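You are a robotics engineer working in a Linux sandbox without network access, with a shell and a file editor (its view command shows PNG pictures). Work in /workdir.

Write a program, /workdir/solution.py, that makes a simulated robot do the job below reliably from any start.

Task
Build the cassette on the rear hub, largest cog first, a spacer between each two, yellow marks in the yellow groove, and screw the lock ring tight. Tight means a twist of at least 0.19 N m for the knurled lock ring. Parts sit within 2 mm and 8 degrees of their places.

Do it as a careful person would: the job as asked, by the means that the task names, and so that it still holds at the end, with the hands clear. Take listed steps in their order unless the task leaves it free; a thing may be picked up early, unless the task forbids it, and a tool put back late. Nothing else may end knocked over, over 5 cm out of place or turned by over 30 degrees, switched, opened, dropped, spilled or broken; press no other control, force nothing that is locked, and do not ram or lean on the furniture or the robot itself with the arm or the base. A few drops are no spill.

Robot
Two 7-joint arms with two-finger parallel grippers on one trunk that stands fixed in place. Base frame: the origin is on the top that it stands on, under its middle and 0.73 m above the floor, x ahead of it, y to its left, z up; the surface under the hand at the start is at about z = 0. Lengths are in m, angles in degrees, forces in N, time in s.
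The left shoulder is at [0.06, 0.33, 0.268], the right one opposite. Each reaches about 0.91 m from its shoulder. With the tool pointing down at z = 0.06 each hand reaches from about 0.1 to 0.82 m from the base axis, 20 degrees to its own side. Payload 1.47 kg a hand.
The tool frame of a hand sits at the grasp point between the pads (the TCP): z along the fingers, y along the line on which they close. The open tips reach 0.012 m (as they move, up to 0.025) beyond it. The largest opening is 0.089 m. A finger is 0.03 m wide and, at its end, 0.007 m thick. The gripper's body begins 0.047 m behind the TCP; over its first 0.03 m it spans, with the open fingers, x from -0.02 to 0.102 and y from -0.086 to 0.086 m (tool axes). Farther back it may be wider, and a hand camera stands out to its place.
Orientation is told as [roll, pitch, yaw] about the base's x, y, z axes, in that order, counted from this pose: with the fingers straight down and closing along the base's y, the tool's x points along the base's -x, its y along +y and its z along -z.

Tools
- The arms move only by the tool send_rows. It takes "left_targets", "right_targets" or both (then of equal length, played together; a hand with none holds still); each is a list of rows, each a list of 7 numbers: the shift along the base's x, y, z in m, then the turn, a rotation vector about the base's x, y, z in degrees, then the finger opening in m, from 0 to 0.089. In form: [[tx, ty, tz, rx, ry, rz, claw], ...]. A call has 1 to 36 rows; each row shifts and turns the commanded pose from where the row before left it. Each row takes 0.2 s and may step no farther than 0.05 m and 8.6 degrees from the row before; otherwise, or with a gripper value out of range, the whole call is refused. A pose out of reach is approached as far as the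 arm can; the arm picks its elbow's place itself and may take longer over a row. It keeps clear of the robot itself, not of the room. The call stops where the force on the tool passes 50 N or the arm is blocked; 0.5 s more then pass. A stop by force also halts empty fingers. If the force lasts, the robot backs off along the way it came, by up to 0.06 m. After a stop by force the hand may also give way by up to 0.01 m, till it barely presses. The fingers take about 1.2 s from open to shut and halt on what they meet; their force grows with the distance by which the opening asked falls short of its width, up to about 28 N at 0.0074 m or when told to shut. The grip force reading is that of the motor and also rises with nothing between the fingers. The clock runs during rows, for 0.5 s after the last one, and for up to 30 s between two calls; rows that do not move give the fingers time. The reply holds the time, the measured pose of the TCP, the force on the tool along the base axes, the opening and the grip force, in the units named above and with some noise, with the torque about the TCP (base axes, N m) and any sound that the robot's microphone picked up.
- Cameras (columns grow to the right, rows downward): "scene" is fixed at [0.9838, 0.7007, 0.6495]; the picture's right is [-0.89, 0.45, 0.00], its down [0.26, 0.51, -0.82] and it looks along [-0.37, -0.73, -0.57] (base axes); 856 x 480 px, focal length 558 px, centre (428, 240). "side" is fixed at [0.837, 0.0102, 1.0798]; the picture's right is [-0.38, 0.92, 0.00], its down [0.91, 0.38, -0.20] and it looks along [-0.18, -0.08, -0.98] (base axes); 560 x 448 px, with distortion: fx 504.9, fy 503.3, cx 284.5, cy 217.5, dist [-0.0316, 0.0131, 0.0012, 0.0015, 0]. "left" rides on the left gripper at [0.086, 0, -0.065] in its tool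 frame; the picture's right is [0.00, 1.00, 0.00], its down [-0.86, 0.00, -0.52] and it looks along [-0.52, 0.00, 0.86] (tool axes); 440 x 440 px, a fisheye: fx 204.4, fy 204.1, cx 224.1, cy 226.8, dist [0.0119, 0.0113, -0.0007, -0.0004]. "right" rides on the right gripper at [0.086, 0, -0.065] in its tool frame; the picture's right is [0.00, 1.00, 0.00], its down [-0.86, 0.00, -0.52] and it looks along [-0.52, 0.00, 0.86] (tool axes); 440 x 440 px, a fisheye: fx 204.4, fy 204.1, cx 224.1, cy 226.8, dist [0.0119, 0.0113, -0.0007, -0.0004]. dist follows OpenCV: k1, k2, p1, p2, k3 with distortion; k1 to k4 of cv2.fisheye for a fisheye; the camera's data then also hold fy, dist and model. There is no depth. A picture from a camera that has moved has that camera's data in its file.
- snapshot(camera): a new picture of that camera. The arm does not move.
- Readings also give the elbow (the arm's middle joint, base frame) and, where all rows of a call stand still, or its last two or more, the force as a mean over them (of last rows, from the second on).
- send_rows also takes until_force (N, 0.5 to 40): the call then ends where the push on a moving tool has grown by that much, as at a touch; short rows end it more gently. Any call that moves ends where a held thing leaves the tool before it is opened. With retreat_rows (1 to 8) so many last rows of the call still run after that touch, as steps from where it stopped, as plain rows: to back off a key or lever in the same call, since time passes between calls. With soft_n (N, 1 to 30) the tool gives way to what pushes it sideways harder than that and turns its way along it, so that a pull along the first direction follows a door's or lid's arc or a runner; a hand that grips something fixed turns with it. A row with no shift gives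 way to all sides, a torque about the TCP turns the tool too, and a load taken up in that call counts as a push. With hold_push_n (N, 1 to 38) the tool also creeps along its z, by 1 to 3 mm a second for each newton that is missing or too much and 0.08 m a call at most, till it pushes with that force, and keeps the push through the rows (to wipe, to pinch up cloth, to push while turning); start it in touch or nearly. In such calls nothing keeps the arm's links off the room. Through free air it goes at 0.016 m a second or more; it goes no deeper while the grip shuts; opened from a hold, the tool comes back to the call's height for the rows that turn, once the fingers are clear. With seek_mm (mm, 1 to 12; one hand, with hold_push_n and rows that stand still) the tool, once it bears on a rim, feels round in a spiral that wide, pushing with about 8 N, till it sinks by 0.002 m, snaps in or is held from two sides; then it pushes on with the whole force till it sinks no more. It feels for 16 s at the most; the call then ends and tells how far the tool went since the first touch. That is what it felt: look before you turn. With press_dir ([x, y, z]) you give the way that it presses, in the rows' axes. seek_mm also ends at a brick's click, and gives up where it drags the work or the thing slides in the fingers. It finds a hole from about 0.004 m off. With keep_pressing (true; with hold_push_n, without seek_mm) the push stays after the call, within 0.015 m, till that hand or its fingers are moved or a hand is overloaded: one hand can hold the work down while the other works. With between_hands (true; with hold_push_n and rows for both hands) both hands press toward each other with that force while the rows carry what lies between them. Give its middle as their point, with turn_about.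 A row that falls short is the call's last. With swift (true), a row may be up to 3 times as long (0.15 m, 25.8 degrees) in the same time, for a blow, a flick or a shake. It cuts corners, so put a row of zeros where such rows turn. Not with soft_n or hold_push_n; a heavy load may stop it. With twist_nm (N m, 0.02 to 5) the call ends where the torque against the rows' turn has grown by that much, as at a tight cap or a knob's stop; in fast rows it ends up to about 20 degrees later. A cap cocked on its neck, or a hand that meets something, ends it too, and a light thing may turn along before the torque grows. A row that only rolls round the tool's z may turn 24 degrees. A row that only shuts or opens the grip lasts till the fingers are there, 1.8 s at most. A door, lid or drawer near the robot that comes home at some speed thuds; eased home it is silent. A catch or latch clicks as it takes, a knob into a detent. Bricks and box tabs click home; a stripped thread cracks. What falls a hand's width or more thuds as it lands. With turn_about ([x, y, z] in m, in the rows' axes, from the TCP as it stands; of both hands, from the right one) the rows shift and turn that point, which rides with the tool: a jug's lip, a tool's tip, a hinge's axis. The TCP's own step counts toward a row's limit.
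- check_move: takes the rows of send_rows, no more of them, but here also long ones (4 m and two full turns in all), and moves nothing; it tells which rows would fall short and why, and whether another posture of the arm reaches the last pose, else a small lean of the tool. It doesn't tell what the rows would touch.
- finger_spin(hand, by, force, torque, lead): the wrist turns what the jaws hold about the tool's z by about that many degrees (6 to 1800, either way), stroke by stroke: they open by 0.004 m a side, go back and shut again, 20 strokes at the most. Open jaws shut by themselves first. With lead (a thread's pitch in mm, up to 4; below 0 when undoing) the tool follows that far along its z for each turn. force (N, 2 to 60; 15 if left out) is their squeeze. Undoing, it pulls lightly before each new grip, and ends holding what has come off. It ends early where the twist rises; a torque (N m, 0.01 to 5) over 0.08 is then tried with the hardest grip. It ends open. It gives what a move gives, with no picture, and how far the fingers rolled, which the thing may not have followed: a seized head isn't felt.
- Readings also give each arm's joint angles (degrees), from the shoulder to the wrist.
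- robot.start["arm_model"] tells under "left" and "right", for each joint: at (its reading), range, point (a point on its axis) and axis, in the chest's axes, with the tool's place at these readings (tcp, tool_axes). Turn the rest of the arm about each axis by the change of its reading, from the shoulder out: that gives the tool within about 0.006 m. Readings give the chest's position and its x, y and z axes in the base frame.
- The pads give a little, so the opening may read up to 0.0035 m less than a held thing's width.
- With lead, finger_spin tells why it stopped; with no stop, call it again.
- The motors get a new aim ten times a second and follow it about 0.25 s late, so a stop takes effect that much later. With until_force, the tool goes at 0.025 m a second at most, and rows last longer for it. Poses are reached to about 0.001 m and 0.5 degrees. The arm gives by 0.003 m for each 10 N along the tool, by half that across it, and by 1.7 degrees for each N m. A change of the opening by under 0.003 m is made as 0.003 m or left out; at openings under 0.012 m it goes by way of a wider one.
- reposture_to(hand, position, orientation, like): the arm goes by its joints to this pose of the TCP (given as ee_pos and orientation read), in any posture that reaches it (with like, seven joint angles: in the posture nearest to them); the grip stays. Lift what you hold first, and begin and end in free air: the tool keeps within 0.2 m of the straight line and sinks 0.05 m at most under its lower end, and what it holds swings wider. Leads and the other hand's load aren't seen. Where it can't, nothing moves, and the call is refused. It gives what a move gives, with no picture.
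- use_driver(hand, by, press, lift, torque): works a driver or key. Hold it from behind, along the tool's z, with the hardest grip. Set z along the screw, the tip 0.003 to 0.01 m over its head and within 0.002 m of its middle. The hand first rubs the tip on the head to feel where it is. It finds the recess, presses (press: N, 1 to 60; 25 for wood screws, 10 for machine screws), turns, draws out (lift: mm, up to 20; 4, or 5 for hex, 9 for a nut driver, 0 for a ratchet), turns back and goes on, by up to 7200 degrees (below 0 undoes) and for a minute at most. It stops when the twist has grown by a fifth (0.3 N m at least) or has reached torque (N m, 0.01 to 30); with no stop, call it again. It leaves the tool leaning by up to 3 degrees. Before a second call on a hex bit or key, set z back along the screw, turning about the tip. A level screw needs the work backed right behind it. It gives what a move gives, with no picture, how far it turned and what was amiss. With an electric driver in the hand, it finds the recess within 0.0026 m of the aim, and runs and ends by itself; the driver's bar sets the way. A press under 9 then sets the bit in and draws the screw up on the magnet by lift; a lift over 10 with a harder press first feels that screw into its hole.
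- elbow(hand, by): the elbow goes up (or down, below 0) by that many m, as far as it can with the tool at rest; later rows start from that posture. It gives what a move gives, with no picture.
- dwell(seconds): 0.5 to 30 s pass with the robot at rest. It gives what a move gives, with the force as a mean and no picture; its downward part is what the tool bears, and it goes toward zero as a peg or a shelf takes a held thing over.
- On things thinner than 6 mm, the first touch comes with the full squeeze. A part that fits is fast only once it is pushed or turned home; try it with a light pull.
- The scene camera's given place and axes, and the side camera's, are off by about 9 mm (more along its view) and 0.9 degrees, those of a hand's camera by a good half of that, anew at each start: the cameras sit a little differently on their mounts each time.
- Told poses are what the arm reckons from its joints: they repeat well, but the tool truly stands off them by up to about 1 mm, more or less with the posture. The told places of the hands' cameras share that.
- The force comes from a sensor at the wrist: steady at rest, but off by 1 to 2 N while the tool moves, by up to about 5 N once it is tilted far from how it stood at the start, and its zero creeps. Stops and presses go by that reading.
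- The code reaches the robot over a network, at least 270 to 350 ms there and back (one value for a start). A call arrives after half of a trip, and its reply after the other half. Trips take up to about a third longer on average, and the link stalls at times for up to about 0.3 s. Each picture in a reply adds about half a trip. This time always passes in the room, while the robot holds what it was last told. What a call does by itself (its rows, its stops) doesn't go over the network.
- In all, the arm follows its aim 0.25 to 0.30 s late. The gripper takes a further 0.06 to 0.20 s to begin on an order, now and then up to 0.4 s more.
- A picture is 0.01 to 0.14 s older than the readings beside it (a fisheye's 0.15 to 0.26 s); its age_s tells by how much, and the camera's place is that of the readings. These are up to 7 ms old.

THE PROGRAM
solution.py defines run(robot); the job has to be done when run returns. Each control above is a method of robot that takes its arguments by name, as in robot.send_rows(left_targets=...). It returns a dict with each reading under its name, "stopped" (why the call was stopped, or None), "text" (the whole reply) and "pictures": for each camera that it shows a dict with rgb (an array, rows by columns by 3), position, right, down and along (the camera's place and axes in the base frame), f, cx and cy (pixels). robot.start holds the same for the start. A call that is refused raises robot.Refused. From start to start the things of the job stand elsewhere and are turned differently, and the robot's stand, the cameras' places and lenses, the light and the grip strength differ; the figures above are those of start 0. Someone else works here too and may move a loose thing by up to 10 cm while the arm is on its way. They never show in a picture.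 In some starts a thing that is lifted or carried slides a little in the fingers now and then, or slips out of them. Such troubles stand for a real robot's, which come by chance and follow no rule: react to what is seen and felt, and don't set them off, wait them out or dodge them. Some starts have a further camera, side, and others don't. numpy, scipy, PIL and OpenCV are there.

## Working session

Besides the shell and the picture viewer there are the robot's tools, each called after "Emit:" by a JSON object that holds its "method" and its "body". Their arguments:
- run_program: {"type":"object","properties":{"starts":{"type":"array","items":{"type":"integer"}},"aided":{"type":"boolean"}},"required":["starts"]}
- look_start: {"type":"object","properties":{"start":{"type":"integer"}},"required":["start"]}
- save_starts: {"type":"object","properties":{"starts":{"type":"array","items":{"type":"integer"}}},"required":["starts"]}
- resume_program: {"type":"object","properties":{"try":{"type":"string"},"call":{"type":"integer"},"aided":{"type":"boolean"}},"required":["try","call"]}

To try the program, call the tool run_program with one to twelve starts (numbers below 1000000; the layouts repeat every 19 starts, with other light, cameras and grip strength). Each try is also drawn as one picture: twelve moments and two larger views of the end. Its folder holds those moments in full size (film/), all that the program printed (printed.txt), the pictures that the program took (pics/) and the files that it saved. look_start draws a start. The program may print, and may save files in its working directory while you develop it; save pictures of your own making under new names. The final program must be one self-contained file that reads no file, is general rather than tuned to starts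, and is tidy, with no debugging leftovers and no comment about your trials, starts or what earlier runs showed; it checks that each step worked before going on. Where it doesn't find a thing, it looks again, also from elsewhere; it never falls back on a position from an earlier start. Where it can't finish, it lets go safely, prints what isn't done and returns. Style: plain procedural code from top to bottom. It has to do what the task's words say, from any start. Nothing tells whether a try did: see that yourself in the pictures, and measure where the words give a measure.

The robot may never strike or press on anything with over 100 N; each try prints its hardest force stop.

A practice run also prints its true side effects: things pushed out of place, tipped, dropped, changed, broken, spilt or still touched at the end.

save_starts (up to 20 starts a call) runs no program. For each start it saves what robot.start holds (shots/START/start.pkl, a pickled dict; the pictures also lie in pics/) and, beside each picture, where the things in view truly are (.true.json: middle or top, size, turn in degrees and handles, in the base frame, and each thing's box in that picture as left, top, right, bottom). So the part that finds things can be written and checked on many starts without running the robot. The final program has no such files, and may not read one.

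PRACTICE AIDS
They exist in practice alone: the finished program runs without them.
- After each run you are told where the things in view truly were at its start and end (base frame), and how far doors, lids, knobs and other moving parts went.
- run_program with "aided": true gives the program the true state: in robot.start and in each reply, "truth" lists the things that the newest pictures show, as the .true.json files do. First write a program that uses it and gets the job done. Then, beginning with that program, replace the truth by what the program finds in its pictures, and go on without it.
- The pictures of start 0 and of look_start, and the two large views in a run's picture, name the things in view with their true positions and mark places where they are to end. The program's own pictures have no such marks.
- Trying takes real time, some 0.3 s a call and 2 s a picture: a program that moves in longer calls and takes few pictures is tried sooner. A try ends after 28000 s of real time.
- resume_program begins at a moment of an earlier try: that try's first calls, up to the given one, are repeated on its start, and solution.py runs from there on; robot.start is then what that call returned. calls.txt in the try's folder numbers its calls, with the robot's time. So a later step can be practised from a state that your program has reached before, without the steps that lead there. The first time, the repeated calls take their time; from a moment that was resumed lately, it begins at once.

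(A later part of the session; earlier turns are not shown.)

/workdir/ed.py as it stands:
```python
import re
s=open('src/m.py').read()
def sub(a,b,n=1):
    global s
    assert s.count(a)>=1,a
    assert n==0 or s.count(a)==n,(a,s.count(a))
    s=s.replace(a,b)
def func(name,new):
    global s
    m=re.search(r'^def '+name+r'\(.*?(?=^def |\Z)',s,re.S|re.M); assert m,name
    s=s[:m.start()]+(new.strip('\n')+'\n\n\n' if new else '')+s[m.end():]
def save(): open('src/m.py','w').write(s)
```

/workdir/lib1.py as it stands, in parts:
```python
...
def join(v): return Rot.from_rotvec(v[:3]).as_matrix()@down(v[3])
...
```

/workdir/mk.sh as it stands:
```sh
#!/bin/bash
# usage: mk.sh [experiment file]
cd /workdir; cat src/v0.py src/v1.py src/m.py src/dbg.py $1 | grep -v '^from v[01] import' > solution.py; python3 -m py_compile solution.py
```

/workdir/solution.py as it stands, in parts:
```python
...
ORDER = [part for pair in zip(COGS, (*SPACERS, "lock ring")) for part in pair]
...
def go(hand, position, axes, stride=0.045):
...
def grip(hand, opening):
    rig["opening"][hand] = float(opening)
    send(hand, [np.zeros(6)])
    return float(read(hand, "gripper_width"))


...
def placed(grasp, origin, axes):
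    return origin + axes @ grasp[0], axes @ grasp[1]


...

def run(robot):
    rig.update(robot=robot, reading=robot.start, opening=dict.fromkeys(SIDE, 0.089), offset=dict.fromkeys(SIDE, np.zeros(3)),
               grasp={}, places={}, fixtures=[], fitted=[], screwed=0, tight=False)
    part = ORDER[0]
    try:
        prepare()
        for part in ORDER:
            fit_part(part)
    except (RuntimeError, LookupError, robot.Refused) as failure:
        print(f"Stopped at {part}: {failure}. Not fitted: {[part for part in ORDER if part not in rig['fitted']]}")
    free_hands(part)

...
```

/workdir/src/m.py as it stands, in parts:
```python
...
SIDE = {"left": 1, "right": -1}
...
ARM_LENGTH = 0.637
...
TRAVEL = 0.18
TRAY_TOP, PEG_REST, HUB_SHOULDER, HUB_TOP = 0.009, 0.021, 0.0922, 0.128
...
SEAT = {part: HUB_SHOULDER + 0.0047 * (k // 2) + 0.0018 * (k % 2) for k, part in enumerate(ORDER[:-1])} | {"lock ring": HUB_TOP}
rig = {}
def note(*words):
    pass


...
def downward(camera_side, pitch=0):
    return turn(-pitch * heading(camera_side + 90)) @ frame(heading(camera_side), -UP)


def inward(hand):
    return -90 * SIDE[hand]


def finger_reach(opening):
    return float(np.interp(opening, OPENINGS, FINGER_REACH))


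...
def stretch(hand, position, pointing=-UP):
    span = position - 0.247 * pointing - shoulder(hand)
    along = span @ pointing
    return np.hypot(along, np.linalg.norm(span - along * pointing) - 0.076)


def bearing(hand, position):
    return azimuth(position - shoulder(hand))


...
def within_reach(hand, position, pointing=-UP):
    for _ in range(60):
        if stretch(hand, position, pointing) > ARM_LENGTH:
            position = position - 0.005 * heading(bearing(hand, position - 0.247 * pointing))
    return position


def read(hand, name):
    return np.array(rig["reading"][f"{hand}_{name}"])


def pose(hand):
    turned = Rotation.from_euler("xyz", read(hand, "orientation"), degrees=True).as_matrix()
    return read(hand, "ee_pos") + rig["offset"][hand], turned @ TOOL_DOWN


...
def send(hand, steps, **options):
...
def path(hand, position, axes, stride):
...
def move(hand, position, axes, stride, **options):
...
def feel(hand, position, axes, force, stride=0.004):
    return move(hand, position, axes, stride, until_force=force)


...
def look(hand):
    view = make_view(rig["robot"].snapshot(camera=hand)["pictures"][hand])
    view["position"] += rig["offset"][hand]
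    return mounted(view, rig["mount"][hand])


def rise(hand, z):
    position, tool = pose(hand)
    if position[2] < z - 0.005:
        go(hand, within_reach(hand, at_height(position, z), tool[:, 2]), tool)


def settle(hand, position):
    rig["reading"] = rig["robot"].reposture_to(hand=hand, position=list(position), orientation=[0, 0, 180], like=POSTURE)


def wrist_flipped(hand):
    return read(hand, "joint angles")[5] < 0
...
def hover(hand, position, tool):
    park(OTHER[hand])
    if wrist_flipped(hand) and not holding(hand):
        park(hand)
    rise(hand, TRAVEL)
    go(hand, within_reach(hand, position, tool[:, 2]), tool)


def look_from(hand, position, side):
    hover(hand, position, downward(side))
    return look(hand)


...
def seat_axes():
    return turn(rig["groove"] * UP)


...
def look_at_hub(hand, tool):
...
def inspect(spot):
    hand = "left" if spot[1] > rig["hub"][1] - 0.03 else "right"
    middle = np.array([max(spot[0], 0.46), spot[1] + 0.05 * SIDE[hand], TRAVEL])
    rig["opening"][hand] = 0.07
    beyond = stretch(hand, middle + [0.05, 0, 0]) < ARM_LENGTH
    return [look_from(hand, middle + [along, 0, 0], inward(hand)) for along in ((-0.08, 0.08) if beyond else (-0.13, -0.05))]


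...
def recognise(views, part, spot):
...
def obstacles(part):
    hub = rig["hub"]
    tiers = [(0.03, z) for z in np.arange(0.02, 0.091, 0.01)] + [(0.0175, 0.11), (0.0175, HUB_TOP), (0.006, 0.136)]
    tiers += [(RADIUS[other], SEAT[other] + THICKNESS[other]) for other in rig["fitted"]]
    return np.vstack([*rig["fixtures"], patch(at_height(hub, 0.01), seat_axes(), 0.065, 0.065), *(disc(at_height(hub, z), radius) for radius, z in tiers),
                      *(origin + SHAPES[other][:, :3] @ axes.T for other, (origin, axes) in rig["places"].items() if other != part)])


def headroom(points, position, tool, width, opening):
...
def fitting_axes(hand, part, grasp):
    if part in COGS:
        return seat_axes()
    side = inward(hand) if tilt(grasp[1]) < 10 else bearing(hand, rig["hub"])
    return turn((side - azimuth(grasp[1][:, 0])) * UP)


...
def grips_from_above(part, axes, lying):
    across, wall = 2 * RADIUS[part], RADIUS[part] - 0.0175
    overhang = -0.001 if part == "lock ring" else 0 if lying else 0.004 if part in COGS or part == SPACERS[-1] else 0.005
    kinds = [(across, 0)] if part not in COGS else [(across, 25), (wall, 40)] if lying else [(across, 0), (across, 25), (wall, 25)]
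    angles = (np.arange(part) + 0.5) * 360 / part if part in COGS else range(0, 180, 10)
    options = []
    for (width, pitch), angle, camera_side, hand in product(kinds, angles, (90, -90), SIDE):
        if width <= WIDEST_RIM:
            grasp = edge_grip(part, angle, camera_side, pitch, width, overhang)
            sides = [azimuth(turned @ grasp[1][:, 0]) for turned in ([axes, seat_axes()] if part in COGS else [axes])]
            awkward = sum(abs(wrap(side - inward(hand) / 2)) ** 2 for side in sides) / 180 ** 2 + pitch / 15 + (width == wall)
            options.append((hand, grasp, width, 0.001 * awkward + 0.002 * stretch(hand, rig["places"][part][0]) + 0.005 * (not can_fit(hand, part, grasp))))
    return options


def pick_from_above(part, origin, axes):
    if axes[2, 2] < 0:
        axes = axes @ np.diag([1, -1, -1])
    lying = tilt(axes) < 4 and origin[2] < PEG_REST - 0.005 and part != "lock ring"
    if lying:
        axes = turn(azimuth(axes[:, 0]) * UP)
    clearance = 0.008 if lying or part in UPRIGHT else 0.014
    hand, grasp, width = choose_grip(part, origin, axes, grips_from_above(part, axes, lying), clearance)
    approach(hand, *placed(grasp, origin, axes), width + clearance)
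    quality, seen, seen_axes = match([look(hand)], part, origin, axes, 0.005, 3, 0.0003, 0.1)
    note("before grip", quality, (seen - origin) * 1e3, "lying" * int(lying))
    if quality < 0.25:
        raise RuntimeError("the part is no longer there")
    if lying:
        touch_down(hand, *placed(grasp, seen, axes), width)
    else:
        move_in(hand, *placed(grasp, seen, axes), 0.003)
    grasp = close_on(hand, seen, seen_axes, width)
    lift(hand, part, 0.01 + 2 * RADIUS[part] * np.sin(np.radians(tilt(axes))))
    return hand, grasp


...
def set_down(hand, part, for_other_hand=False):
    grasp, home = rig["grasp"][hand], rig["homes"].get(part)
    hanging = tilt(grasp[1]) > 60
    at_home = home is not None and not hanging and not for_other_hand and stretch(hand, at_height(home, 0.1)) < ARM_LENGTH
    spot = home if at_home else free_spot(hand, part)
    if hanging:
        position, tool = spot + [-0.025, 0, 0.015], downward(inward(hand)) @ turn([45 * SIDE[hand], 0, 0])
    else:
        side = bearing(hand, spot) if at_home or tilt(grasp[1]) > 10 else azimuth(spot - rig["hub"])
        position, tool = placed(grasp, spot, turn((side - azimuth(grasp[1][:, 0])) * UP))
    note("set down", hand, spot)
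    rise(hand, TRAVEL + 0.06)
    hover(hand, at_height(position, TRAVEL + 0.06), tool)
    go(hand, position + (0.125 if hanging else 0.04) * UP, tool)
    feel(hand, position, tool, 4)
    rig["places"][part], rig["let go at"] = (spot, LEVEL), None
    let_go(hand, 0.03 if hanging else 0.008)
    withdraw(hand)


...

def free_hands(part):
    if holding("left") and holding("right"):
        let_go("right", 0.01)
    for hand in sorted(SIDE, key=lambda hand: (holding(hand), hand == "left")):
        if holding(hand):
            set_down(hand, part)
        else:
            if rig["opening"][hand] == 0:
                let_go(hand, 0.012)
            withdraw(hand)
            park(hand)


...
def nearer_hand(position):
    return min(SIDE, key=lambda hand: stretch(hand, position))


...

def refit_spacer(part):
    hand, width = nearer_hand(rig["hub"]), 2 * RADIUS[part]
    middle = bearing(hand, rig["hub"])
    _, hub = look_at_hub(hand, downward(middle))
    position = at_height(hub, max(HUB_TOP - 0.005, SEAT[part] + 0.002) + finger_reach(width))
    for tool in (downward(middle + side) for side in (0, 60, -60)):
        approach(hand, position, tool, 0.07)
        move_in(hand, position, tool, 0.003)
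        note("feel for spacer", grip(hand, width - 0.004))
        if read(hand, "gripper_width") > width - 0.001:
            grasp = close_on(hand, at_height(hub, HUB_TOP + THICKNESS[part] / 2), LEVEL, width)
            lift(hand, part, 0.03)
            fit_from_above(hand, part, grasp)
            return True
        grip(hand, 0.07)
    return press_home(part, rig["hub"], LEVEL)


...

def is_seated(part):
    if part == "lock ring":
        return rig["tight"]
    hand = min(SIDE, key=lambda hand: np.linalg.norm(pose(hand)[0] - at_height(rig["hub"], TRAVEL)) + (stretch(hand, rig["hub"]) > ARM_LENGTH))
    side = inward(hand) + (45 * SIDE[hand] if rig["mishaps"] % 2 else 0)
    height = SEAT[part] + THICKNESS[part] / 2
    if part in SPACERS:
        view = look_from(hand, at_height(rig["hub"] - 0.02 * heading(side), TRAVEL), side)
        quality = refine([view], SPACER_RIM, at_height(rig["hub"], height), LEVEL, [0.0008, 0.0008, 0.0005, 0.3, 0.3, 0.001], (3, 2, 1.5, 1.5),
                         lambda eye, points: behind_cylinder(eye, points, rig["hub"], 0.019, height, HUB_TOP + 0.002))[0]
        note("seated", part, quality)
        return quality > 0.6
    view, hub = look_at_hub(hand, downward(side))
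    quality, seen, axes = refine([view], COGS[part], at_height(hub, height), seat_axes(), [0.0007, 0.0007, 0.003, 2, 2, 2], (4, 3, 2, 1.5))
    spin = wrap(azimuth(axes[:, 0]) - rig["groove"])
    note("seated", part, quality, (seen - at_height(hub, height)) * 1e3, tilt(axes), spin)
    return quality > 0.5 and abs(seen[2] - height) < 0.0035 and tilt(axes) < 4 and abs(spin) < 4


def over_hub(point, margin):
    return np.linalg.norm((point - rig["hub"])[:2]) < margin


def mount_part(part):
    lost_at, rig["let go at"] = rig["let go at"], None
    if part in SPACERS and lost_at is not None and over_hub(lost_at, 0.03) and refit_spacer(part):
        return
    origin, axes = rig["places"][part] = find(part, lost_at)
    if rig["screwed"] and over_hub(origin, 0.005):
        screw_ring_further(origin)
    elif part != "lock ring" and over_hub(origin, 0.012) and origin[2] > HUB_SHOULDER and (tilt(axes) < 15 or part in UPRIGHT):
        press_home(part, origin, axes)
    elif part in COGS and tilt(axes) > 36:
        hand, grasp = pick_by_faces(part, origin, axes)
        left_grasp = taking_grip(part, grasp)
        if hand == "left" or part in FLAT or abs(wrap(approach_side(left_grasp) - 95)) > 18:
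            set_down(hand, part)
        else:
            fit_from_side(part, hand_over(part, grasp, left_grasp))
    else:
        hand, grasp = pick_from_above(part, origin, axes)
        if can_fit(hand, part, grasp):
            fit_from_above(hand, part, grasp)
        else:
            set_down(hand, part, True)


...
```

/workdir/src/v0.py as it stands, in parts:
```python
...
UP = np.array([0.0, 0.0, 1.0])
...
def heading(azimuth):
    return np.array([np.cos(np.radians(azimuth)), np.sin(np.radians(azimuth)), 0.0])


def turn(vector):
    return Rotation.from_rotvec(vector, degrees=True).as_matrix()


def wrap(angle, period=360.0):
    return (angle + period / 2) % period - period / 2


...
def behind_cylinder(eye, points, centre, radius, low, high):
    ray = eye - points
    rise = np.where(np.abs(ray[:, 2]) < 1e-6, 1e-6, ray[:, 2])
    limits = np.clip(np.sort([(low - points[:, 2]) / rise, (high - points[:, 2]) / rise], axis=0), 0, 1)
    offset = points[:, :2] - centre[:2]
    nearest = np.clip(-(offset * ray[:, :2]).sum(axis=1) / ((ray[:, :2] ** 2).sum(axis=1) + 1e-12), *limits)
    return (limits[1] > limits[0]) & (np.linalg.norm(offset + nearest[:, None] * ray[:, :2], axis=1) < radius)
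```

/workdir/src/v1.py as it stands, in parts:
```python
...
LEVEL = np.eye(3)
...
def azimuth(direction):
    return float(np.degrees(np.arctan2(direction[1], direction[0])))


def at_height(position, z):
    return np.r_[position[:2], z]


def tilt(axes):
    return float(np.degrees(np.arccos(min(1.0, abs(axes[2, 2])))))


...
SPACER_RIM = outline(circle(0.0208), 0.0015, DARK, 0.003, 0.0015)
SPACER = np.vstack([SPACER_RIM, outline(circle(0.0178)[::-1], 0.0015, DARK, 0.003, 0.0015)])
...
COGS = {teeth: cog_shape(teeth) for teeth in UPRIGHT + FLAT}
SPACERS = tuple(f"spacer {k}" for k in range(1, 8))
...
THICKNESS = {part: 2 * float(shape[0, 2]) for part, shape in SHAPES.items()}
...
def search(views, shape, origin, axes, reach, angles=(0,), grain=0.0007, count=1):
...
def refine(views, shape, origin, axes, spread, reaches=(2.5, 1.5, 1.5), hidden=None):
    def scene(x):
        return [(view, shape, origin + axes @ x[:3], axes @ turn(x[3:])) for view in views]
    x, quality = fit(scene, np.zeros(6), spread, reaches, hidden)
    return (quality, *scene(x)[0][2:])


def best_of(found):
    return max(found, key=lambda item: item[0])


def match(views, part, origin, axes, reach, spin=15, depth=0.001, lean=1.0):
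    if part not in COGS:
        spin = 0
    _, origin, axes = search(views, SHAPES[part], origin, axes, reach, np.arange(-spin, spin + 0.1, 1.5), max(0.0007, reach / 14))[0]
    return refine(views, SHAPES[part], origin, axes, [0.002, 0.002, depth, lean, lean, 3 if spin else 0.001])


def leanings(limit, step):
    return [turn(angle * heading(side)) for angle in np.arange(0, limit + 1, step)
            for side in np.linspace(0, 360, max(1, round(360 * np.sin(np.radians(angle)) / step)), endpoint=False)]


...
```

```bash
cd /workdir && cp src/m.py old/m025.py && cat > tmp.py <<'EOF'
from ed import *
func('refit_spacer','')
func('find','''
def slanted_views(hand):
    first = inward(hand) + 45 * SIDE[hand] * (rig["mishaps"] % 2)
    return [look_from(hand, at_height(rig["hub"] - 0.02 * heading(side), TRAVEL), side) for side in (first, first + 90 * SIDE[hand])]


def spacer_hung_on_hub(part):
    hand = nearer_hand(rig["hub"])
    rig["opening"][hand] = 0.07
    views = slanted_views(hand)
    view, hub = look_at_hub(hand, downward(bearing(hand, rig["hub"])))
    views.append(view)

    def in_line_with_hub(eye, points):
        return behind_cylinder(eye, points + 0.5 * (points - eye), hub, 0.0185, SEAT[part], HUB_TOP + 0.001)
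    found = []
    for axes, z in product(leanings(70, 10), (HUB_TOP + 0.002, HUB_TOP - 0.002)):
        sag = 0.012 * axes[:, 2] * [1, 1, 0]
        found += search(views, SPACER_RIM, at_height(hub + sag, z - np.linalg.norm(sag)), axes, 0.008)
    quality, origin, axes = best_of(refine(views, SPACER, origin, axes, [0.002, 0.002, 0.002, 5, 5, 0.001], (3, 2, 1.5, 1.5), in_line_with_hub)
                                    for _, origin, axes in sorted(found, key=lambda item: -item[0])[:12])
    note("hung", quality, (origin - hub) * 1e3, tilt(axes))
    return (origin, axes) if quality > 0.65 else None


def look_where_it_was(part):
    origin, axes = rig["places"][part]
    views = inspect(origin)
    upright = tilt(axes) > 85
    quality, *place = match(views, part, origin, axes, 0.01, 15, 0.002, 0.3 if upright else 2)
    note("find", part, quality, (place[0] - origin) * 1e3, tilt(place[1]))
    likely = quality > (0.3 if upright else 0.5 if part in COGS else 0.7)
    if likely and (quality > 0.7 or not rig["mishaps"]):
        return place
    return recognise(views, part, origin) or (place if likely else None)


def find(part, lost_at):
    start = rig["places"][part][0] if lost_at is None else lost_at
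    place = spacer_hung_on_hub(part) if part in SPACERS and over_hub(start, 0.1) else None
    place = place or look_where_it_was(part)
    grid = [np.array([x, y, 0]) for x in (0.42, 0.55, 0.68) for y in np.arange(-0.52, 0.53, 0.13)]
    for spot in [start, *sorted(grid, key=lambda spot: np.linalg.norm((spot - start)[:2]))]:
        place = place or recognise(inspect(spot), part, spot)
    if not place:
        raise LookupError("it is nowhere to be seen")
    return place
''')
sub('''    if part in SPACERS and lost_at is not None and over_hub(lost_at, 0.03) and refit_spacer(part):
        return
''','')
sub('''elif part != "lock ring" and over_hub(origin, 0.012) and''','''elif part in COGS and over_hub(origin, 0.012) and''')
func('press_home','''
def press_home(teeth, origin, axes):
    hand, opening = nearer_hand(origin), 0.046
    spin, middle = np.clip(wrap(rig["groove"] - azimuth(axes[:, 0])), -120, 120), bearing(hand, origin)
    side = middle + wrap((azimuth(axes[:, 2]) if tilt(axes) > 3 else 70 * rig["mishaps"]) + 90 + spin / 2 - middle, 180) * (abs(spin) < 60)
    rig["opening"][hand] = opening
    _, hub = look_at_hub(hand, downward(middle))
    start = hub + origin - rig["hub"]
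    seated = SEAT[teeth] + THICKNESS[teeth] + finger_reach(opening)
    hover(hand, at_height(start, TRAVEL), downward(side - spin / 2))
    feel(hand, at_height(start, seated - 0.004), downward(side - spin / 2), 5, 0.002)
    note("press", spin, (pose(hand)[0][2] - seated) * 1e3)
    if pose(hand)[0][2] > seated + 0.0015:
        slide = path(hand, at_height(hub, pose(hand)[0][2]), downward(side + spin / 2), 0.0005)
        wiggle = [np.r_[0.0005 * heading(angle), 0, 0, 1.2 * np.cos(np.radians(angle / 2))] for angle in range(0, 720, 40)]
        send(hand, [np.zeros(6)] * 3 + slide + wiggle, hold_push_n=5)
        feel(hand, at_height(pose(hand)[0], seated - 0.005), pose(hand)[1], 12, 0.002)
    note("pressed", (pose(hand)[0][2] - seated) * 1e3, read(hand, "force"))
    rise(hand, TRAVEL)
''')
func('is_seated','''
def is_seated(part):
    if part == "lock ring":
        return rig["tight"]
    hand = min(SIDE, key=lambda hand: np.linalg.norm(pose(hand)[0] - at_height(rig["hub"], TRAVEL)) + (stretch(hand, rig["hub"]) > ARM_LENGTH))
    height = SEAT[part] + THICKNESS[part] / 2
    if part in SPACERS:
        def behind_hub(eye, points):
            return behind_cylinder(eye, points, rig["hub"], 0.019, height, HUB_TOP + 0.002)
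        qualities = [refine([view], SPACER_RIM, at_height(rig["hub"], height), LEVEL, [0.0008, 0.0008, 0.0005, 0.3, 0.3, 0.001], (3, 2, 1.5, 1.5), behind_hub)[0]
                     for view in slanted_views(hand)]
        note("seated", part, *qualities)
        return min(qualities) > 0.6
    view, hub = look_at_hub(hand, downward(inward(hand) + 45 * SIDE[hand] * (rig["mishaps"] % 2)))
    quality, seen, axes = refine([view], COGS[part], at_height(hub, height), seat_axes(), [0.0007, 0.0007, 0.003, 2, 2, 2], (4, 3, 2, 1.5))
    spin = wrap(azimuth(axes[:, 0]) - rig["groove"])
    note("seated", part, quality, (seen - at_height(hub, height)) * 1e3, tilt(axes), spin)
    return quality > 0.5 and abs(seen[2] - height) < 0.0035 and tilt(axes) < 4 and abs(spin) < 4
''')
sub('''    kinds = [(across, 0)] if part not in COGS else [(across, 25), (wall, 40)] if lying else [(across, 0), (across, 25), (wall, 25)]
''','''    if part in COGS:
        kinds = [(across, 25), (wall, 40)] if lying else [(across, 0), (across, 25), (wall, 25)]
    else:
        kinds = [(across, 0), (across, 25)] if part in SPACERS and tilt(axes) > 15 else [(across, 0)]
''')
sub('''angles = (np.arange(part) + 0.5) * 360 / part if part in COGS else range(0, 180, 10)''','''angles = (np.arange(part) + 0.5) * 360 / part if part in COGS else range(0, 360, 10)''')
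sub('''/ 180 ** 2 + pitch / 15 + (width == wall)''','''/ 180 ** 2 + tilt(axes @ grasp[1]) / 15 + (width == wall)''')
sub('''    quality, seen, seen_axes = match([look(hand)], part, origin, axes, 0.005, 3, 0.0003, 0.1)
    note("before grip", quality, (seen - origin) * 1e3, "lying" * int(lying))
    if quality < 0.25:
        raise RuntimeError("the part is no longer there")
''','''    seen, seen_axes = origin, axes
    if part in COGS or not over_hub(origin, 0.02):
        quality, seen, seen_axes = match([look(hand)], part, origin, axes, 0.005, 3, 0.0003, 0.1)
        note("before grip", quality, (seen - origin) * 1e3, "lying" * int(lying))
        if quality < 0.25:
            raise RuntimeError("the part is no longer there")
''')
sub('''        position, tool = spot + [-0.025, 0, 0.015], downward(inward(hand)) @ turn([45 * SIDE[hand], 0, 0])
''','''        tools = [downward(bearing(hand, spot)) @ turn([lean * SIDE[hand], 0, 0]) for lean in (45, -45)]
        position, tool = max(((spot + [0, 0, 0.015] - 0.035 * tool[:, 2] * [1, 1, 0], tool) for tool in tools),
                             key=lambda option: headroom(obstacles(part), option[0] + 0.04 * UP, option[1], 0.002, 0.04))
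''')
func('rise','''
def rise(hand, z):
    position, tool = pose(hand)
    if position[2] < z - 0.005:
        stopped = move(hand, within_reach(hand, at_height(position, z), tool[:, 2]), tool, 0.045)
        if stopped:
            raise RuntimeError(f"the {hand} arm was stopped ({stopped})")
        if pose(hand)[0][2] < z - 0.02:
            note("rise short", pose(hand)[0], z)
            settle(hand, within_reach(hand, at_height(pose(hand)[0], z + 0.05)))
''')
sub('''    free_hands(part)
''','''    free_hands(part)
''',0)
save()
EOF
python3 tmp.py && python3 - <<'EOF'
import sys; sys.path.insert(0,'/workdir/src')
from m import *
for h in SIDE:
    t=downward(0)@turn([45*SIDE[h],0,0]); print(h,t[:,2])
EOF
```

```text
left [ 0.          0.70710678 -0.70710678]
right [ 0.         -0.70710678 -0.70710678]
```

```bash
cd /workdir && cat > tmp.py <<'EOF'
from ed import *
sub('else range(0, 360, 10)','else range(0, 180, 10)')
sub('for lean in (45, -45)]','for lean in (-45, 45)]')
sub('''        print(f"Stopped at {part}: {failure}. Not fitted: {[part for part in ORDER if part not in rig['fitted']]}")
    free_hands(part)''','''        missing = ", ".join(name_of(other) for other in ORDER if other not in rig["fitted"])
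        print(f"Stopped at the {name_of(part)}: {failure}. Not fitted: {missing}.")
    for _ in range(3):
        try:
            return free_hands(part)
        except (RuntimeError, robot.Refused) as failure:
            print(f"The hands are not clear yet: {failure}.")''')
sub('''def run(robot):''','''def name_of(part):
    return f"{part}-tooth cog" if part in COGS else part


def run(robot):''')
save()
EOF
python3 tmp.py && cat > e.py <<'EOF'
DROPS = 0.03
_slide_on, _dropped, _rnd = slide_on, set(), _rd.Random(int(_tm.time() * 1000) + 7)
def slide_on(hand, part, grasp, hub, axes, release, miss):
    if part in SPACERS and part not in _dropped and _rnd.random() < 0.25:
        _dropped.add(part)
        off = _rnd.uniform(0.001, 0.006) * heading(_rnd.uniform(0, 360))
        position, tool = placed(grasp, at_height(hub + off, _rnd.uniform(0.14, 0.155)), axes)
        go(hand, position, tool); grip(hand, 0.05); go(hand, at_height(position, 0.19), tool); grip(hand, 0)
        note("INJECT at hub", off * 1e3)
        rig["let go at"] = position
        raise RuntimeError("dropped at hub")
    return _slide_on(hand, part, grasp, hub, axes, release, miss)
_mount_part = mount_part
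def mount_part(part):
    if part in SPACERS and not rig["mishaps"] and _rnd.random() < 0.2:
        note("EMPTY test", part); spacer_hung_on_hub(part)
    return _mount_part(part)
EOF
./mk.sh e.py && python3 names.py solution.py
```

```text
undefined set()
unused set()
unused local genexpr .0
unused local fit hidden
unused local genexpr .0
unused local genexpr .0
unused local search patch
unused local scene x
unused local genexpr .0
unused local round_spots views
unused local round_spots part
unused local round_spots centre
unused local round_spots reach
unused local genexpr .0
unused local pose_around seed
unused local pose_around spins
unused local pose_around depths
unused local pose_around reach
unused local genexpr .0
unused local genexpr .0
unused local scene x
unused local genexpr .0
unused local note words
unused local survey_rack face
unused local survey_rack seen
unused local survey_pegs rows
unused local genexpr .0
unused local genexpr .0
unused local genexpr .0
unused local genexpr .0
unused local genexpr .0
unused local genexpr .0
unused local genexpr .0
unused local genexpr .0
unused local genexpr .0
unused local genexpr .0
unused local genexpr .0
unused local genexpr .0
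unused local genexpr .0
unused local is_seated behind_hub
unused local genexpr .0
unused local genexpr .0
unused local genexpr .0
unused local genexpr .0
```

Emit:
{"method": "run_program", "body": {"starts": [30,49,54,55,56,58,59,61], "aided": true}}

```text
start 30: the program ran to its end; ended at 1388 s after 602 calls; force stops 0; side effects: none; picture: runs/026_start30/film.png
truly, at the start (base frame, m): rear hub middle [0.564, -0.012, 0.068], turned 101.0 degrees; twenty eight tooth cog middle [0.477, -0.294, 0.067], turned -90.0 degrees; twenty four tooth cog middle [0.529, -0.294, 0.059], turned -90.0 degrees; twenty one tooth cog middle [0.685, -0.295, 0.053], turned -90.0 degrees; eighteen tooth cog middle [0.581, -0.294, 0.047], turned -90.0 degrees; sixteen tooth cog middle [0.633, -0.294, 0.043], turned -90.0 degrees; fourteen tooth cog middle [0.489, -0.164, 0.022], turned 125.0 degrees; thirteen tooth cog middle [0.673, -0.165, 0.022], turned 40.0 degrees; twelve tooth cog middle [0.581, -0.164, 0.022], turned 160.0 degrees; cassette spacer middle [0.646, 0.134, 0.023], turned 83.0 degrees; cassette spacer middle [0.655, 0.214, 0.023], turned 83.0 degrees; cassette spacer middle [0.665, 0.293, 0.023], turned 83.0 degrees; cassette spacer middle [0.567, 0.144, 0.023], turned 83.0 degrees; cassette spacer middle [0.576, 0.223, 0.023], turned 83.0 degrees; cassette spacer middle [0.585, 0.303, 0.023], turned 83.0 degrees; cassette spacer middle [0.487, 0.153, 0.023], turned 83.0 degrees
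truly, at the end (base frame, m): rear hub middle [0.564, -0.012, 0.068], turned 101.0 degrees; twenty eight tooth cog middle [0.564, -0.012, 0.093], turned 101.0 degrees; twenty four tooth cog middle [0.564, -0.012, 0.098], turned 100.0 degrees; twenty one tooth cog middle [0.564, -0.012, 0.103], turned 101.0 degrees; eighteen tooth cog middle [0.564, -0.012, 0.107], turned 100.0 degrees; sixteen tooth cog middle [0.564, -0.012, 0.112], turned 100.0 degrees; fourteen tooth cog middle [0.564, -0.012, 0.116], turned 101.0 degrees; thirteen tooth cog middle [0.564, -0.012, 0.121], turned 102.0 degrees; twelve tooth cog middle [0.564, -0.012, 0.126], turned 101.0 degrees; cassette spacer middle [0.564, -0.012, 0.095], turned 3.0 degrees; cassette spacer middle [0.564, -0.012, 0.109], turned 2.0 degrees; cassette spacer middle [0.564, -0.013, 0.119], turned 3.0 degrees; cassette spacer middle [0.564, -0.013, 0.1], turned 1.0 degrees; cassette spacer middle [0.564, -0.013, 0.114], turned -126.0 degrees; cassette spacer middle [0.564, -0.012, 0.124], turned 4.0 degrees; cassette spacer middle [0.564, -0.013, 0.105], turned 3.0 degrees

start 49: the program ran to its end; ended at 1107 s after 483 calls; force stops 0; side effects: none; picture: runs/026_start49/film.png
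truly, at the start (base frame, m): rear hub middle [0.564, -0.012, 0.068], turned 101.0 degrees; twenty eight tooth cog middle [0.477, -0.294, 0.067], turned -90.0 degrees; twenty four tooth cog middle [0.529, -0.294, 0.059], turned -90.0 degrees; twenty one tooth cog middle [0.685, -0.295, 0.053], turned -90.0 degrees; eighteen tooth cog middle [0.581, -0.294, 0.047], turned -90.0 degrees; sixteen tooth cog middle [0.633, -0.294, 0.043], turned -90.0 degrees; fourteen tooth cog middle [0.489, -0.164, 0.022], turned 125.0 degrees; thirteen tooth cog middle [0.673, -0.165, 0.022], turned 40.0 degrees; twelve tooth cog middle [0.581, -0.164, 0.022], turned 160.0 degrees; cassette spacer middle [0.646, 0.134, 0.023], turned 83.0 degrees; cassette spacer middle [0.655, 0.214, 0.023], turned 83.0 degrees; cassette spacer middle [0.665, 0.293, 0.023], turned 83.0 degrees; cassette spacer middle [0.567, 0.144, 0.023], turned 83.0 degrees; cassette spacer middle [0.576, 0.223, 0.023], turned 83.0 degrees; cassette spacer middle [0.585, 0.303, 0.023], turned 83.0 degrees; cassette spacer middle [0.487, 0.153, 0.023], turned 83.0 degrees
truly, at the end (base frame, m): rear hub middle [0.471, 0.006, 0.068], turned 99.0 degrees; twenty eight tooth cog middle [0.471, 0.006, 0.093], turned 100.0 degrees; twenty four tooth cog middle [0.471, 0.006, 0.098], turned 99.0 degrees; twenty one tooth cog middle [0.354, -0.069, 0.037], turned 108.0 degrees; eighteen tooth cog middle [0.581, -0.294, 0.047], turned -90.0 degrees; sixteen tooth cog middle [0.633, -0.294, 0.043], turned -90.0 degrees; fourteen tooth cog middle [0.489, -0.164, 0.022], turned 125.0 degrees; thirteen tooth cog middle [0.673, -0.165, 0.022], turned 40.0 degrees; twelve tooth cog middle [0.581, -0.164, 0.022], turned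 160.0 degrees; cassette spacer middle [0.471, 0.006, 0.095], turned -9.0 degrees; cassette spacer middle [0.655, 0.214, 0.023], turned 83.0 degrees; cassette spacer middle [0.665, 0.293, 0.023], turned 83.0 degrees; cassette spacer middle [0.471, 0.006, 0.1], turned 28.0 degrees; cassette spacer middle [0.576, 0.223, 0.023], turned 83.0 degrees; cassette spacer middle [0.585, 0.303, 0.023], turned 83.0 degrees; cassette spacer middle [0.487, 0.153, 0.023], turned 83.0 degrees
Stopped at the 21-tooth cog: it would not go into its place. Not fitted: 21-tooth cog, spacer 3, 18-tooth cog, spacer 4, 16-tooth cog, spacer 5, 14-tooth cog, spacer 6, 13-tooth cog, spacer 7, 12-tooth cog, lock ring.

start 54: the program ran to its end; ended at 1563 s after 701 calls; force stops 0; side effects: none; picture: runs/026_start54/film.png
truly, at the start (base frame, m): rear hub middle [0.553, -0.028, 0.068], turned 102.0 degrees; twenty eight tooth cog middle [0.481, -0.317, 0.067], turned -93.0 degrees; twenty four tooth cog middle [0.532, -0.32, 0.059], turned -93.0 degrees; twenty one tooth cog middle [0.688, -0.328, 0.053], turned -93.0 degrees; eighteen tooth cog middle [0.584, -0.323, 0.047], turned -93.0 degrees; sixteen tooth cog middle [0.636, -0.325, 0.043], turned -93.0 degrees; fourteen tooth cog middle [0.5, -0.187, 0.022], turned 122.0 degrees; thirteen tooth cog middle [0.684, -0.198, 0.022], turned 37.0 degrees; twelve tooth cog middle [0.592, -0.193, 0.022], turned 157.0 degrees; cassette spacer middle [0.646, 0.117, 0.023], turned 87.0 degrees; cassette spacer middle [0.65, 0.197, 0.023], turned 87.0 degrees; cassette spacer middle [0.654, 0.277, 0.023], turned 87.0 degrees; cassette spacer middle [0.566, 0.122, 0.023], turned 87.0 degrees; cassette spacer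 middle [0.57, 0.202, 0.023], turned 87.0 degrees; cassette spacer middle [0.574, 0.281, 0.023], turned 87.0 degrees; cassette spacer middle [0.486, 0.126, 0.023], turned 87.0 degrees
truly, at the end (base frame, m): rear hub middle [0.553, -0.028, 0.068], turned 102.0 degrees; twenty eight tooth cog middle [0.553, -0.028, 0.093], turned 103.0 degrees; twenty four tooth cog middle [0.553, -0.029, 0.098], turned 101.0 degrees; twenty one tooth cog middle [0.553, -0.029, 0.103], turned 101.0 degrees; eighteen tooth cog middle [0.553, -0.029, 0.107], turned 101.0 degrees; sixteen tooth cog middle [0.553, -0.028, 0.112], turned 101.0 degrees; fourteen tooth cog middle [0.553, -0.028, 0.116], turned 102.0 degrees; thirteen tooth cog middle [0.553, -0.029, 0.121], turned 103.0 degrees; twelve tooth cog middle [0.553, -0.029, 0.126], turned 102.0 degrees; cassette spacer middle [0.553, -0.029, 0.095], turned 56.0 degrees; cassette spacer middle [0.553, -0.029, 0.109], turned -2.0 degrees; cassette spacer middle [0.553, -0.028, 0.119], turned 9.0 degrees; cassette spacer middle [0.553, -0.029, 0.1], turned 8.0 degrees; cassette spacer middle [0.553, -0.028, 0.114], turned 96.0 degrees; cassette spacer middle [0.553, -0.029, 0.124], turned -3.0 degrees; cassette spacer middle [0.553, -0.029, 0.105], turned -4.0 degrees

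start 55: the program ran to its end; ended at 1468 s after 631 calls; force stops 0; side effects: none; picture: runs/026_start55/film.png
truly, at the start (base frame, m): rear hub middle [0.595, 0.083, 0.068], turned 85.0 degrees; twenty eight tooth cog middle [0.473, -0.199, 0.067], turned -100.0 degrees; twenty four tooth cog middle [0.525, -0.208, 0.059], turned -100.0 degrees; twenty one tooth cog middle [0.678, -0.236, 0.053], turned -100.0 degrees; eighteen tooth cog middle [0.576, -0.218, 0.047], turned -100.0 degrees; sixteen tooth cog middle [0.627, -0.227, 0.043], turned -100.0 degrees; fourteen tooth cog middle [0.508, -0.073, 0.022], turned 115.0 degrees; thirteen tooth cog middle [0.69, -0.106, 0.022], turned 30.0 degrees; twelve tooth cog middle [0.599, -0.09, 0.022], turned 150.0 degrees; cassette spacer middle [0.652, 0.224, 0.023], turned 82.0 degrees; cassette spacer middle [0.663, 0.303, 0.023], turned 82.0 degrees; cassette spacer middle [0.674, 0.383, 0.023], turned 82.0 degrees; cassette spacer middle [0.573, 0.235, 0.023], turned 82.0 degrees; cassette spacer middle [0.584, 0.314, 0.023], turned 82.0 degrees; cassette spacer middle [0.595, 0.394, 0.023], turned 82.0 degrees; cassette spacer middle [0.494, 0.246, 0.023], turned 82.0 degrees
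truly, at the end (base frame, m): rear hub middle [0.595, 0.083, 0.068], turned 85.0 degrees; twenty eight tooth cog middle [0.595, 0.083, 0.093], turned 86.0 degrees; twenty four tooth cog middle [0.595, 0.083, 0.098], turned 86.0 degrees; twenty one tooth cog middle [0.595, 0.083, 0.103], turned 85.0 degrees; eighteen tooth cog middle [0.595, 0.083, 0.107], turned 86.0 degrees; sixteen tooth cog middle [0.595, 0.083, 0.112], turned 85.0 degrees; fourteen tooth cog middle [0.595, 0.083, 0.116], turned 86.0 degrees; thirteen tooth cog middle [0.596, 0.083, 0.121], turned 86.0 degrees; twelve tooth cog middle [0.595, 0.083, 0.126], turned 86.0 degrees; cassette spacer middle [0.595, 0.083, 0.095], turned -63.0 degrees; cassette spacer middle [0.595, 0.083, 0.109], turned 3.0 degrees; cassette spacer middle [0.595, 0.083, 0.119], turned 91.0 degrees; cassette spacer middle [0.595, 0.083, 0.1], turned -10.0 degrees; cassette spacer middle [0.595, 0.083, 0.114], turned 74.0 degrees; cassette spacer middle [0.595, 0.083, 0.124], turned 2.0 degrees; cassette spacer middle [0.595, 0.083, 0.105], turned 2.0 degrees

start 56: the program ran to its end; ended at 1428 s after 611 calls; force stops 0; side effects: none; picture: runs/026_start56/film.png
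truly, at the start (base frame, m): rear hub middle [0.539, 0.015, 0.068], turned 96.0 degrees; twenty eight tooth cog middle [0.472, -0.287, 0.067], turned -84.0 degrees; twenty four tooth cog middle [0.524, -0.282, 0.059], turned -84.0 degrees; twenty one tooth cog middle [0.679, -0.267, 0.053], turned -84.0 degrees; eighteen tooth cog middle [0.575, -0.277, 0.047], turned -84.0 degrees; sixteen tooth cog middle [0.627, -0.272, 0.043], turned -84.0 degrees; fourteen tooth cog middle [0.471, -0.157, 0.022], turned 131.0 degrees; thirteen tooth cog middle [0.654, -0.138, 0.022], turned 46.0 degrees; twelve tooth cog middle [0.562, -0.148, 0.022], turned 166.0 degrees; cassette spacer middle [0.671, 0.191, 0.023], turned 94.0 degrees; cassette spacer middle [0.665, 0.271, 0.023], turned 94.0 degrees; cassette spacer middle [0.659, 0.351, 0.023], turned 94.0 degrees; cassette spacer middle [0.591, 0.185, 0.023], turned 94.0 degrees; cassette spacer middle [0.585, 0.265, 0.023], turned 94.0 degrees; cassette spacer middle [0.579, 0.345, 0.023], turned 94.0 degrees; cassette spacer middle [0.511, 0.179, 0.023], turned 94.0 degrees
truly, at the end (base frame, m): rear hub middle [0.539, 0.015, 0.068], turned 96.0 degrees; twenty eight tooth cog middle [0.539, 0.015, 0.093], turned 97.0 degrees; twenty four tooth cog middle [0.539, 0.015, 0.098], turned 97.0 degrees; twenty one tooth cog middle [0.539, 0.015, 0.103], turned 96.0 degrees; eighteen tooth cog middle [0.539, 0.015, 0.107], turned 96.0 degrees; sixteen tooth cog middle [0.539, 0.015, 0.112], turned 96.0 degrees; fourteen tooth cog middle [0.539, 0.015, 0.116], turned 95.0 degrees; thirteen tooth cog middle [0.539, 0.015, 0.121], turned 95.0 degrees; twelve tooth cog middle [0.539, 0.015, 0.126], turned 96.0 degrees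; cassette spacer middle [0.539, 0.015, 0.105], turned 86.0 degrees; cassette spacer middle [0.539, 0.015, 0.114], turned 86.0 degrees; cassette spacer middle [0.539, 0.015, 0.124], turned 88.0 degrees; cassette spacer middle [0.539, 0.015, 0.1], turned -85.0 degrees; cassette spacer middle [0.539, 0.015, 0.109], turned 93.0 degrees; cassette spacer middle [0.539, 0.015, 0.119], turned -120.0 degrees; cassette spacer middle [0.539, 0.015, 0.095], turned 5.0 degrees

start 58: the program ran to its end; ended at 1118 s after 433 calls; force stops 0; side effects: none; picture: runs/026_start58/film.png
truly, at the start (base frame, m): rear hub middle [0.583, 0.136, 0.068], turned 84.0 degrees; twenty eight tooth cog middle [0.472, -0.218, 0.067], turned -74.0 degrees; twenty four tooth cog middle [0.522, -0.204, 0.059], turned -74.0 degrees; twenty one tooth cog middle [0.672, -0.161, 0.053], turned -74.0 degrees; eighteen tooth cog middle [0.572, -0.189, 0.047], turned -74.0 degrees; sixteen tooth cog middle [0.622, -0.175, 0.043], turned -74.0 degrees; fourteen tooth cog middle [0.448, -0.09, 0.022], turned 141.0 degrees; thirteen tooth cog middle [0.624, -0.039, 0.022], turned 56.0 degrees; twelve tooth cog middle [0.536, -0.065, 0.022], turned 176.0 degrees; cassette spacer middle [0.668, 0.283, 0.023], turned 86.0 degrees; cassette spacer middle [0.674, 0.363, 0.023], turned 86.0 degrees; cassette spacer middle [0.68, 0.443, 0.023], turned 86.0 degrees; cassette spacer middle [0.589, 0.289, 0.023], turned 86.0 degrees; cassette spacer middle [0.594, 0.369, 0.023], turned 86.0 degrees; cassette spacer middle [0.6, 0.448, 0.023], turned 86.0 degrees; cassette spacer middle [0.509, 0.294, 0.023], turned 86.0 degrees
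truly, at the end (base frame, m): rear hub middle [0.583, 0.136, 0.068], turned 84.0 degrees; twenty eight tooth cog middle [0.583, 0.136, 0.093], turned 85.0 degrees; twenty four tooth cog middle [0.583, 0.136, 0.098], turned 85.0 degrees; twenty one tooth cog middle [0.583, 0.136, 0.103], turned 85.0 degrees; eighteen tooth cog middle [0.572, -0.189, 0.047], turned -74.0 degrees; sixteen tooth cog middle [0.622, -0.175, 0.043], turned -74.0 degrees; fourteen tooth cog middle [0.448, -0.09, 0.022], turned 141.0 degrees; thirteen tooth cog middle [0.624, -0.039, 0.022], turned 56.0 degrees; twelve tooth cog middle [0.536, -0.065, 0.022], turned 176.0 degrees; cassette spacer middle [0.583, 0.136, 0.095], turned -136.0 degrees; cassette spacer middle [0.674, 0.363, 0.023], turned 86.0 degrees; cassette spacer middle [0.68, 0.443, 0.023], turned 86.0 degrees; cassette spacer middle [0.583, 0.136, 0.1], turned -5.0 degrees; cassette spacer middle [0.594, 0.369, 0.023], turned 86.0 degrees; cassette spacer middle [0.6, 0.448, 0.023], turned 86.0 degrees; cassette spacer middle [0.577, 0.138, 0.122], turned 2.0 degrees
Stopped at the spacer 3: it is nowhere to be seen. Not fitted: spacer 3, 18-tooth cog, spacer 4, 16-tooth cog, spacer 5, 14-tooth cog, spacer 6, 13-tooth cog, spacer 7, 12-tooth cog, lock ring.

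start 59: the program ran to its end; ended at 922 s after 450 calls; force stops 0; side effects: none; picture: runs/026_start59/film.png
truly, at the start (base frame, m): rear hub middle [0.573, -0.041, 0.068], turned 93.0 degrees; twenty eight tooth cog middle [0.472, -0.31, 0.067], turned -91.0 degrees; twenty four tooth cog middle [0.524, -0.311, 0.059], turned -91.0 degrees; twenty one tooth cog middle [0.68, -0.315, 0.053], turned -91.0 degrees; eighteen tooth cog middle [0.576, -0.312, 0.047], turned -91.0 degrees; sixteen tooth cog middle [0.628, -0.314, 0.043], turned -91.0 degrees; fourteen tooth cog middle [0.487, -0.181, 0.022], turned 124.0 degrees; thirteen tooth cog middle [0.671, -0.184, 0.022], turned 39.0 degrees; twelve tooth cog middle [0.579, -0.182, 0.022], turned 159.0 degrees; cassette spacer middle [0.643, 0.126, 0.023], turned 84.0 degrees; cassette spacer middle [0.651, 0.205, 0.023], turned 84.0 degrees; cassette spacer middle [0.659, 0.285, 0.023], turned 84.0 degrees; cassette spacer middle [0.564, 0.134, 0.023], turned 84.0 degrees; cassette spacer middle [0.572, 0.213, 0.023], turned 84.0 degrees; cassette spacer middle [0.58, 0.293, 0.023], turned 84.0 degrees; cassette spacer middle [0.484, 0.142, 0.023], turned 84.0 degrees
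truly, at the end (base frame, m): rear hub middle [0.573, -0.041, 0.068], turned 93.0 degrees; twenty eight tooth cog middle [0.573, -0.041, 0.093], turned 94.0 degrees; twenty four tooth cog middle [0.573, -0.041, 0.098], turned 93.0 degrees; twenty one tooth cog middle [0.68, -0.315, 0.053], turned -91.0 degrees; eighteen tooth cog middle [0.576, -0.312, 0.047], turned -91.0 degrees; sixteen tooth cog middle [0.628, -0.314, 0.043], turned -91.0 degrees; fourteen tooth cog middle [0.487, -0.181, 0.022], turned 124.0 degrees; thirteen tooth cog middle [0.671, -0.184, 0.022], turned 39.0 degrees; twelve tooth cog middle [0.579, -0.182, 0.022], turned 159.0 degrees; cassette spacer middle [0.573, -0.041, 0.095], turned 5.0 degrees; cassette spacer middle [0.651, 0.205, 0.023], turned 84.0 degrees; cassette spacer middle [0.659, 0.285, 0.023], turned 84.0 degrees; cassette spacer middle [0.579, -0.041, 0.122], turned -30.0 degrees; cassette spacer middle [0.572, 0.213, 0.023], turned 84.0 degrees; cassette spacer middle [0.58, 0.293, 0.023], turned 84.0 degrees; cassette spacer middle [0.484, 0.142, 0.023], turned 84.0 degrees
Stopped at the spacer 2: it would not go into its place. Not fitted: spacer 2, 21-tooth cog, spacer 3, 18-tooth cog, spacer 4, 16-tooth cog, spacer 5, 14-tooth cog, spacer 6, 13-tooth cog, spacer 7, 12-tooth cog, lock ring.

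start 61: the program ran to its end; ended at 1378 s after 607 calls; force stops 0; side effects: none; picture: runs/026_start61/film.png
truly, at the start (base frame, m): rear hub middle [0.608, 0.071, 0.068], turned 102.0 degrees; twenty eight tooth cog middle [0.498, -0.251, 0.067], turned -86.0 degrees; twenty four tooth cog middle [0.55, -0.247, 0.059], turned -86.0 degrees; twenty one tooth cog middle [0.705, -0.235, 0.053], turned -86.0 degrees; eighteen tooth cog middle [0.601, -0.243, 0.047], turned -86.0 degrees; sixteen tooth cog middle [0.653, -0.239, 0.043], turned -86.0 degrees; fourteen tooth cog middle [0.5, -0.121, 0.022], turned 129.0 degrees; thirteen tooth cog middle [0.683, -0.107, 0.022], turned 44.0 degrees; twelve tooth cog middle [0.592, -0.114, 0.022], turned 164.0 degrees; cassette spacer middle [0.702, 0.234, 0.023], turned 96.0 degrees; cassette spacer middle [0.694, 0.314, 0.023], turned 96.0 degrees; cassette spacer middle [0.687, 0.394, 0.023], turned 96.0 degrees; cassette spacer middle [0.622, 0.227, 0.023], turned 96.0 degrees; cassette spacer middle [0.615, 0.306, 0.023], turned 96.0 degrees; cassette spacer middle [0.607, 0.386, 0.023], turned 96.0 degrees; cassette spacer middle [0.543, 0.219, 0.023], turned 96.0 degrees
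truly, at the end (base frame, m): rear hub middle [0.608, 0.071, 0.068], turned 102.0 degrees; twenty eight tooth cog middle [0.608, 0.071, 0.093], turned 102.0 degrees; twenty four tooth cog middle [0.608, 0.071, 0.098], turned 101.0 degrees; twenty one tooth cog middle [0.608, 0.071, 0.103], turned 103.0 degrees; eighteen tooth cog middle [0.608, 0.071, 0.107], turned 102.0 degrees; sixteen tooth cog middle [0.608, 0.071, 0.112], turned 102.0 degrees; fourteen tooth cog middle [0.609, 0.071, 0.116], turned 101.0 degrees; thirteen tooth cog middle [0.608, 0.071, 0.121], turned 101.0 degrees; twelve tooth cog middle [0.609, 0.071, 0.126], turned 102.0 degrees; cassette spacer middle [0.608, 0.071, 0.105], turned 5.0 degrees; cassette spacer middle [0.608, 0.071, 0.114], turned 85.0 degrees; cassette spacer middle [0.609, 0.071, 0.124], turned 87.0 degrees; cassette spacer middle [0.608, 0.071, 0.1], turned 40.0 degrees; cassette spacer middle [0.608, 0.071, 0.109], turned 94.0 degrees; cassette spacer middle [0.608, 0.071, 0.119], turned 87.0 degrees; cassette spacer middle [0.608, 0.071, 0.095], turned 7.0 degrees
```

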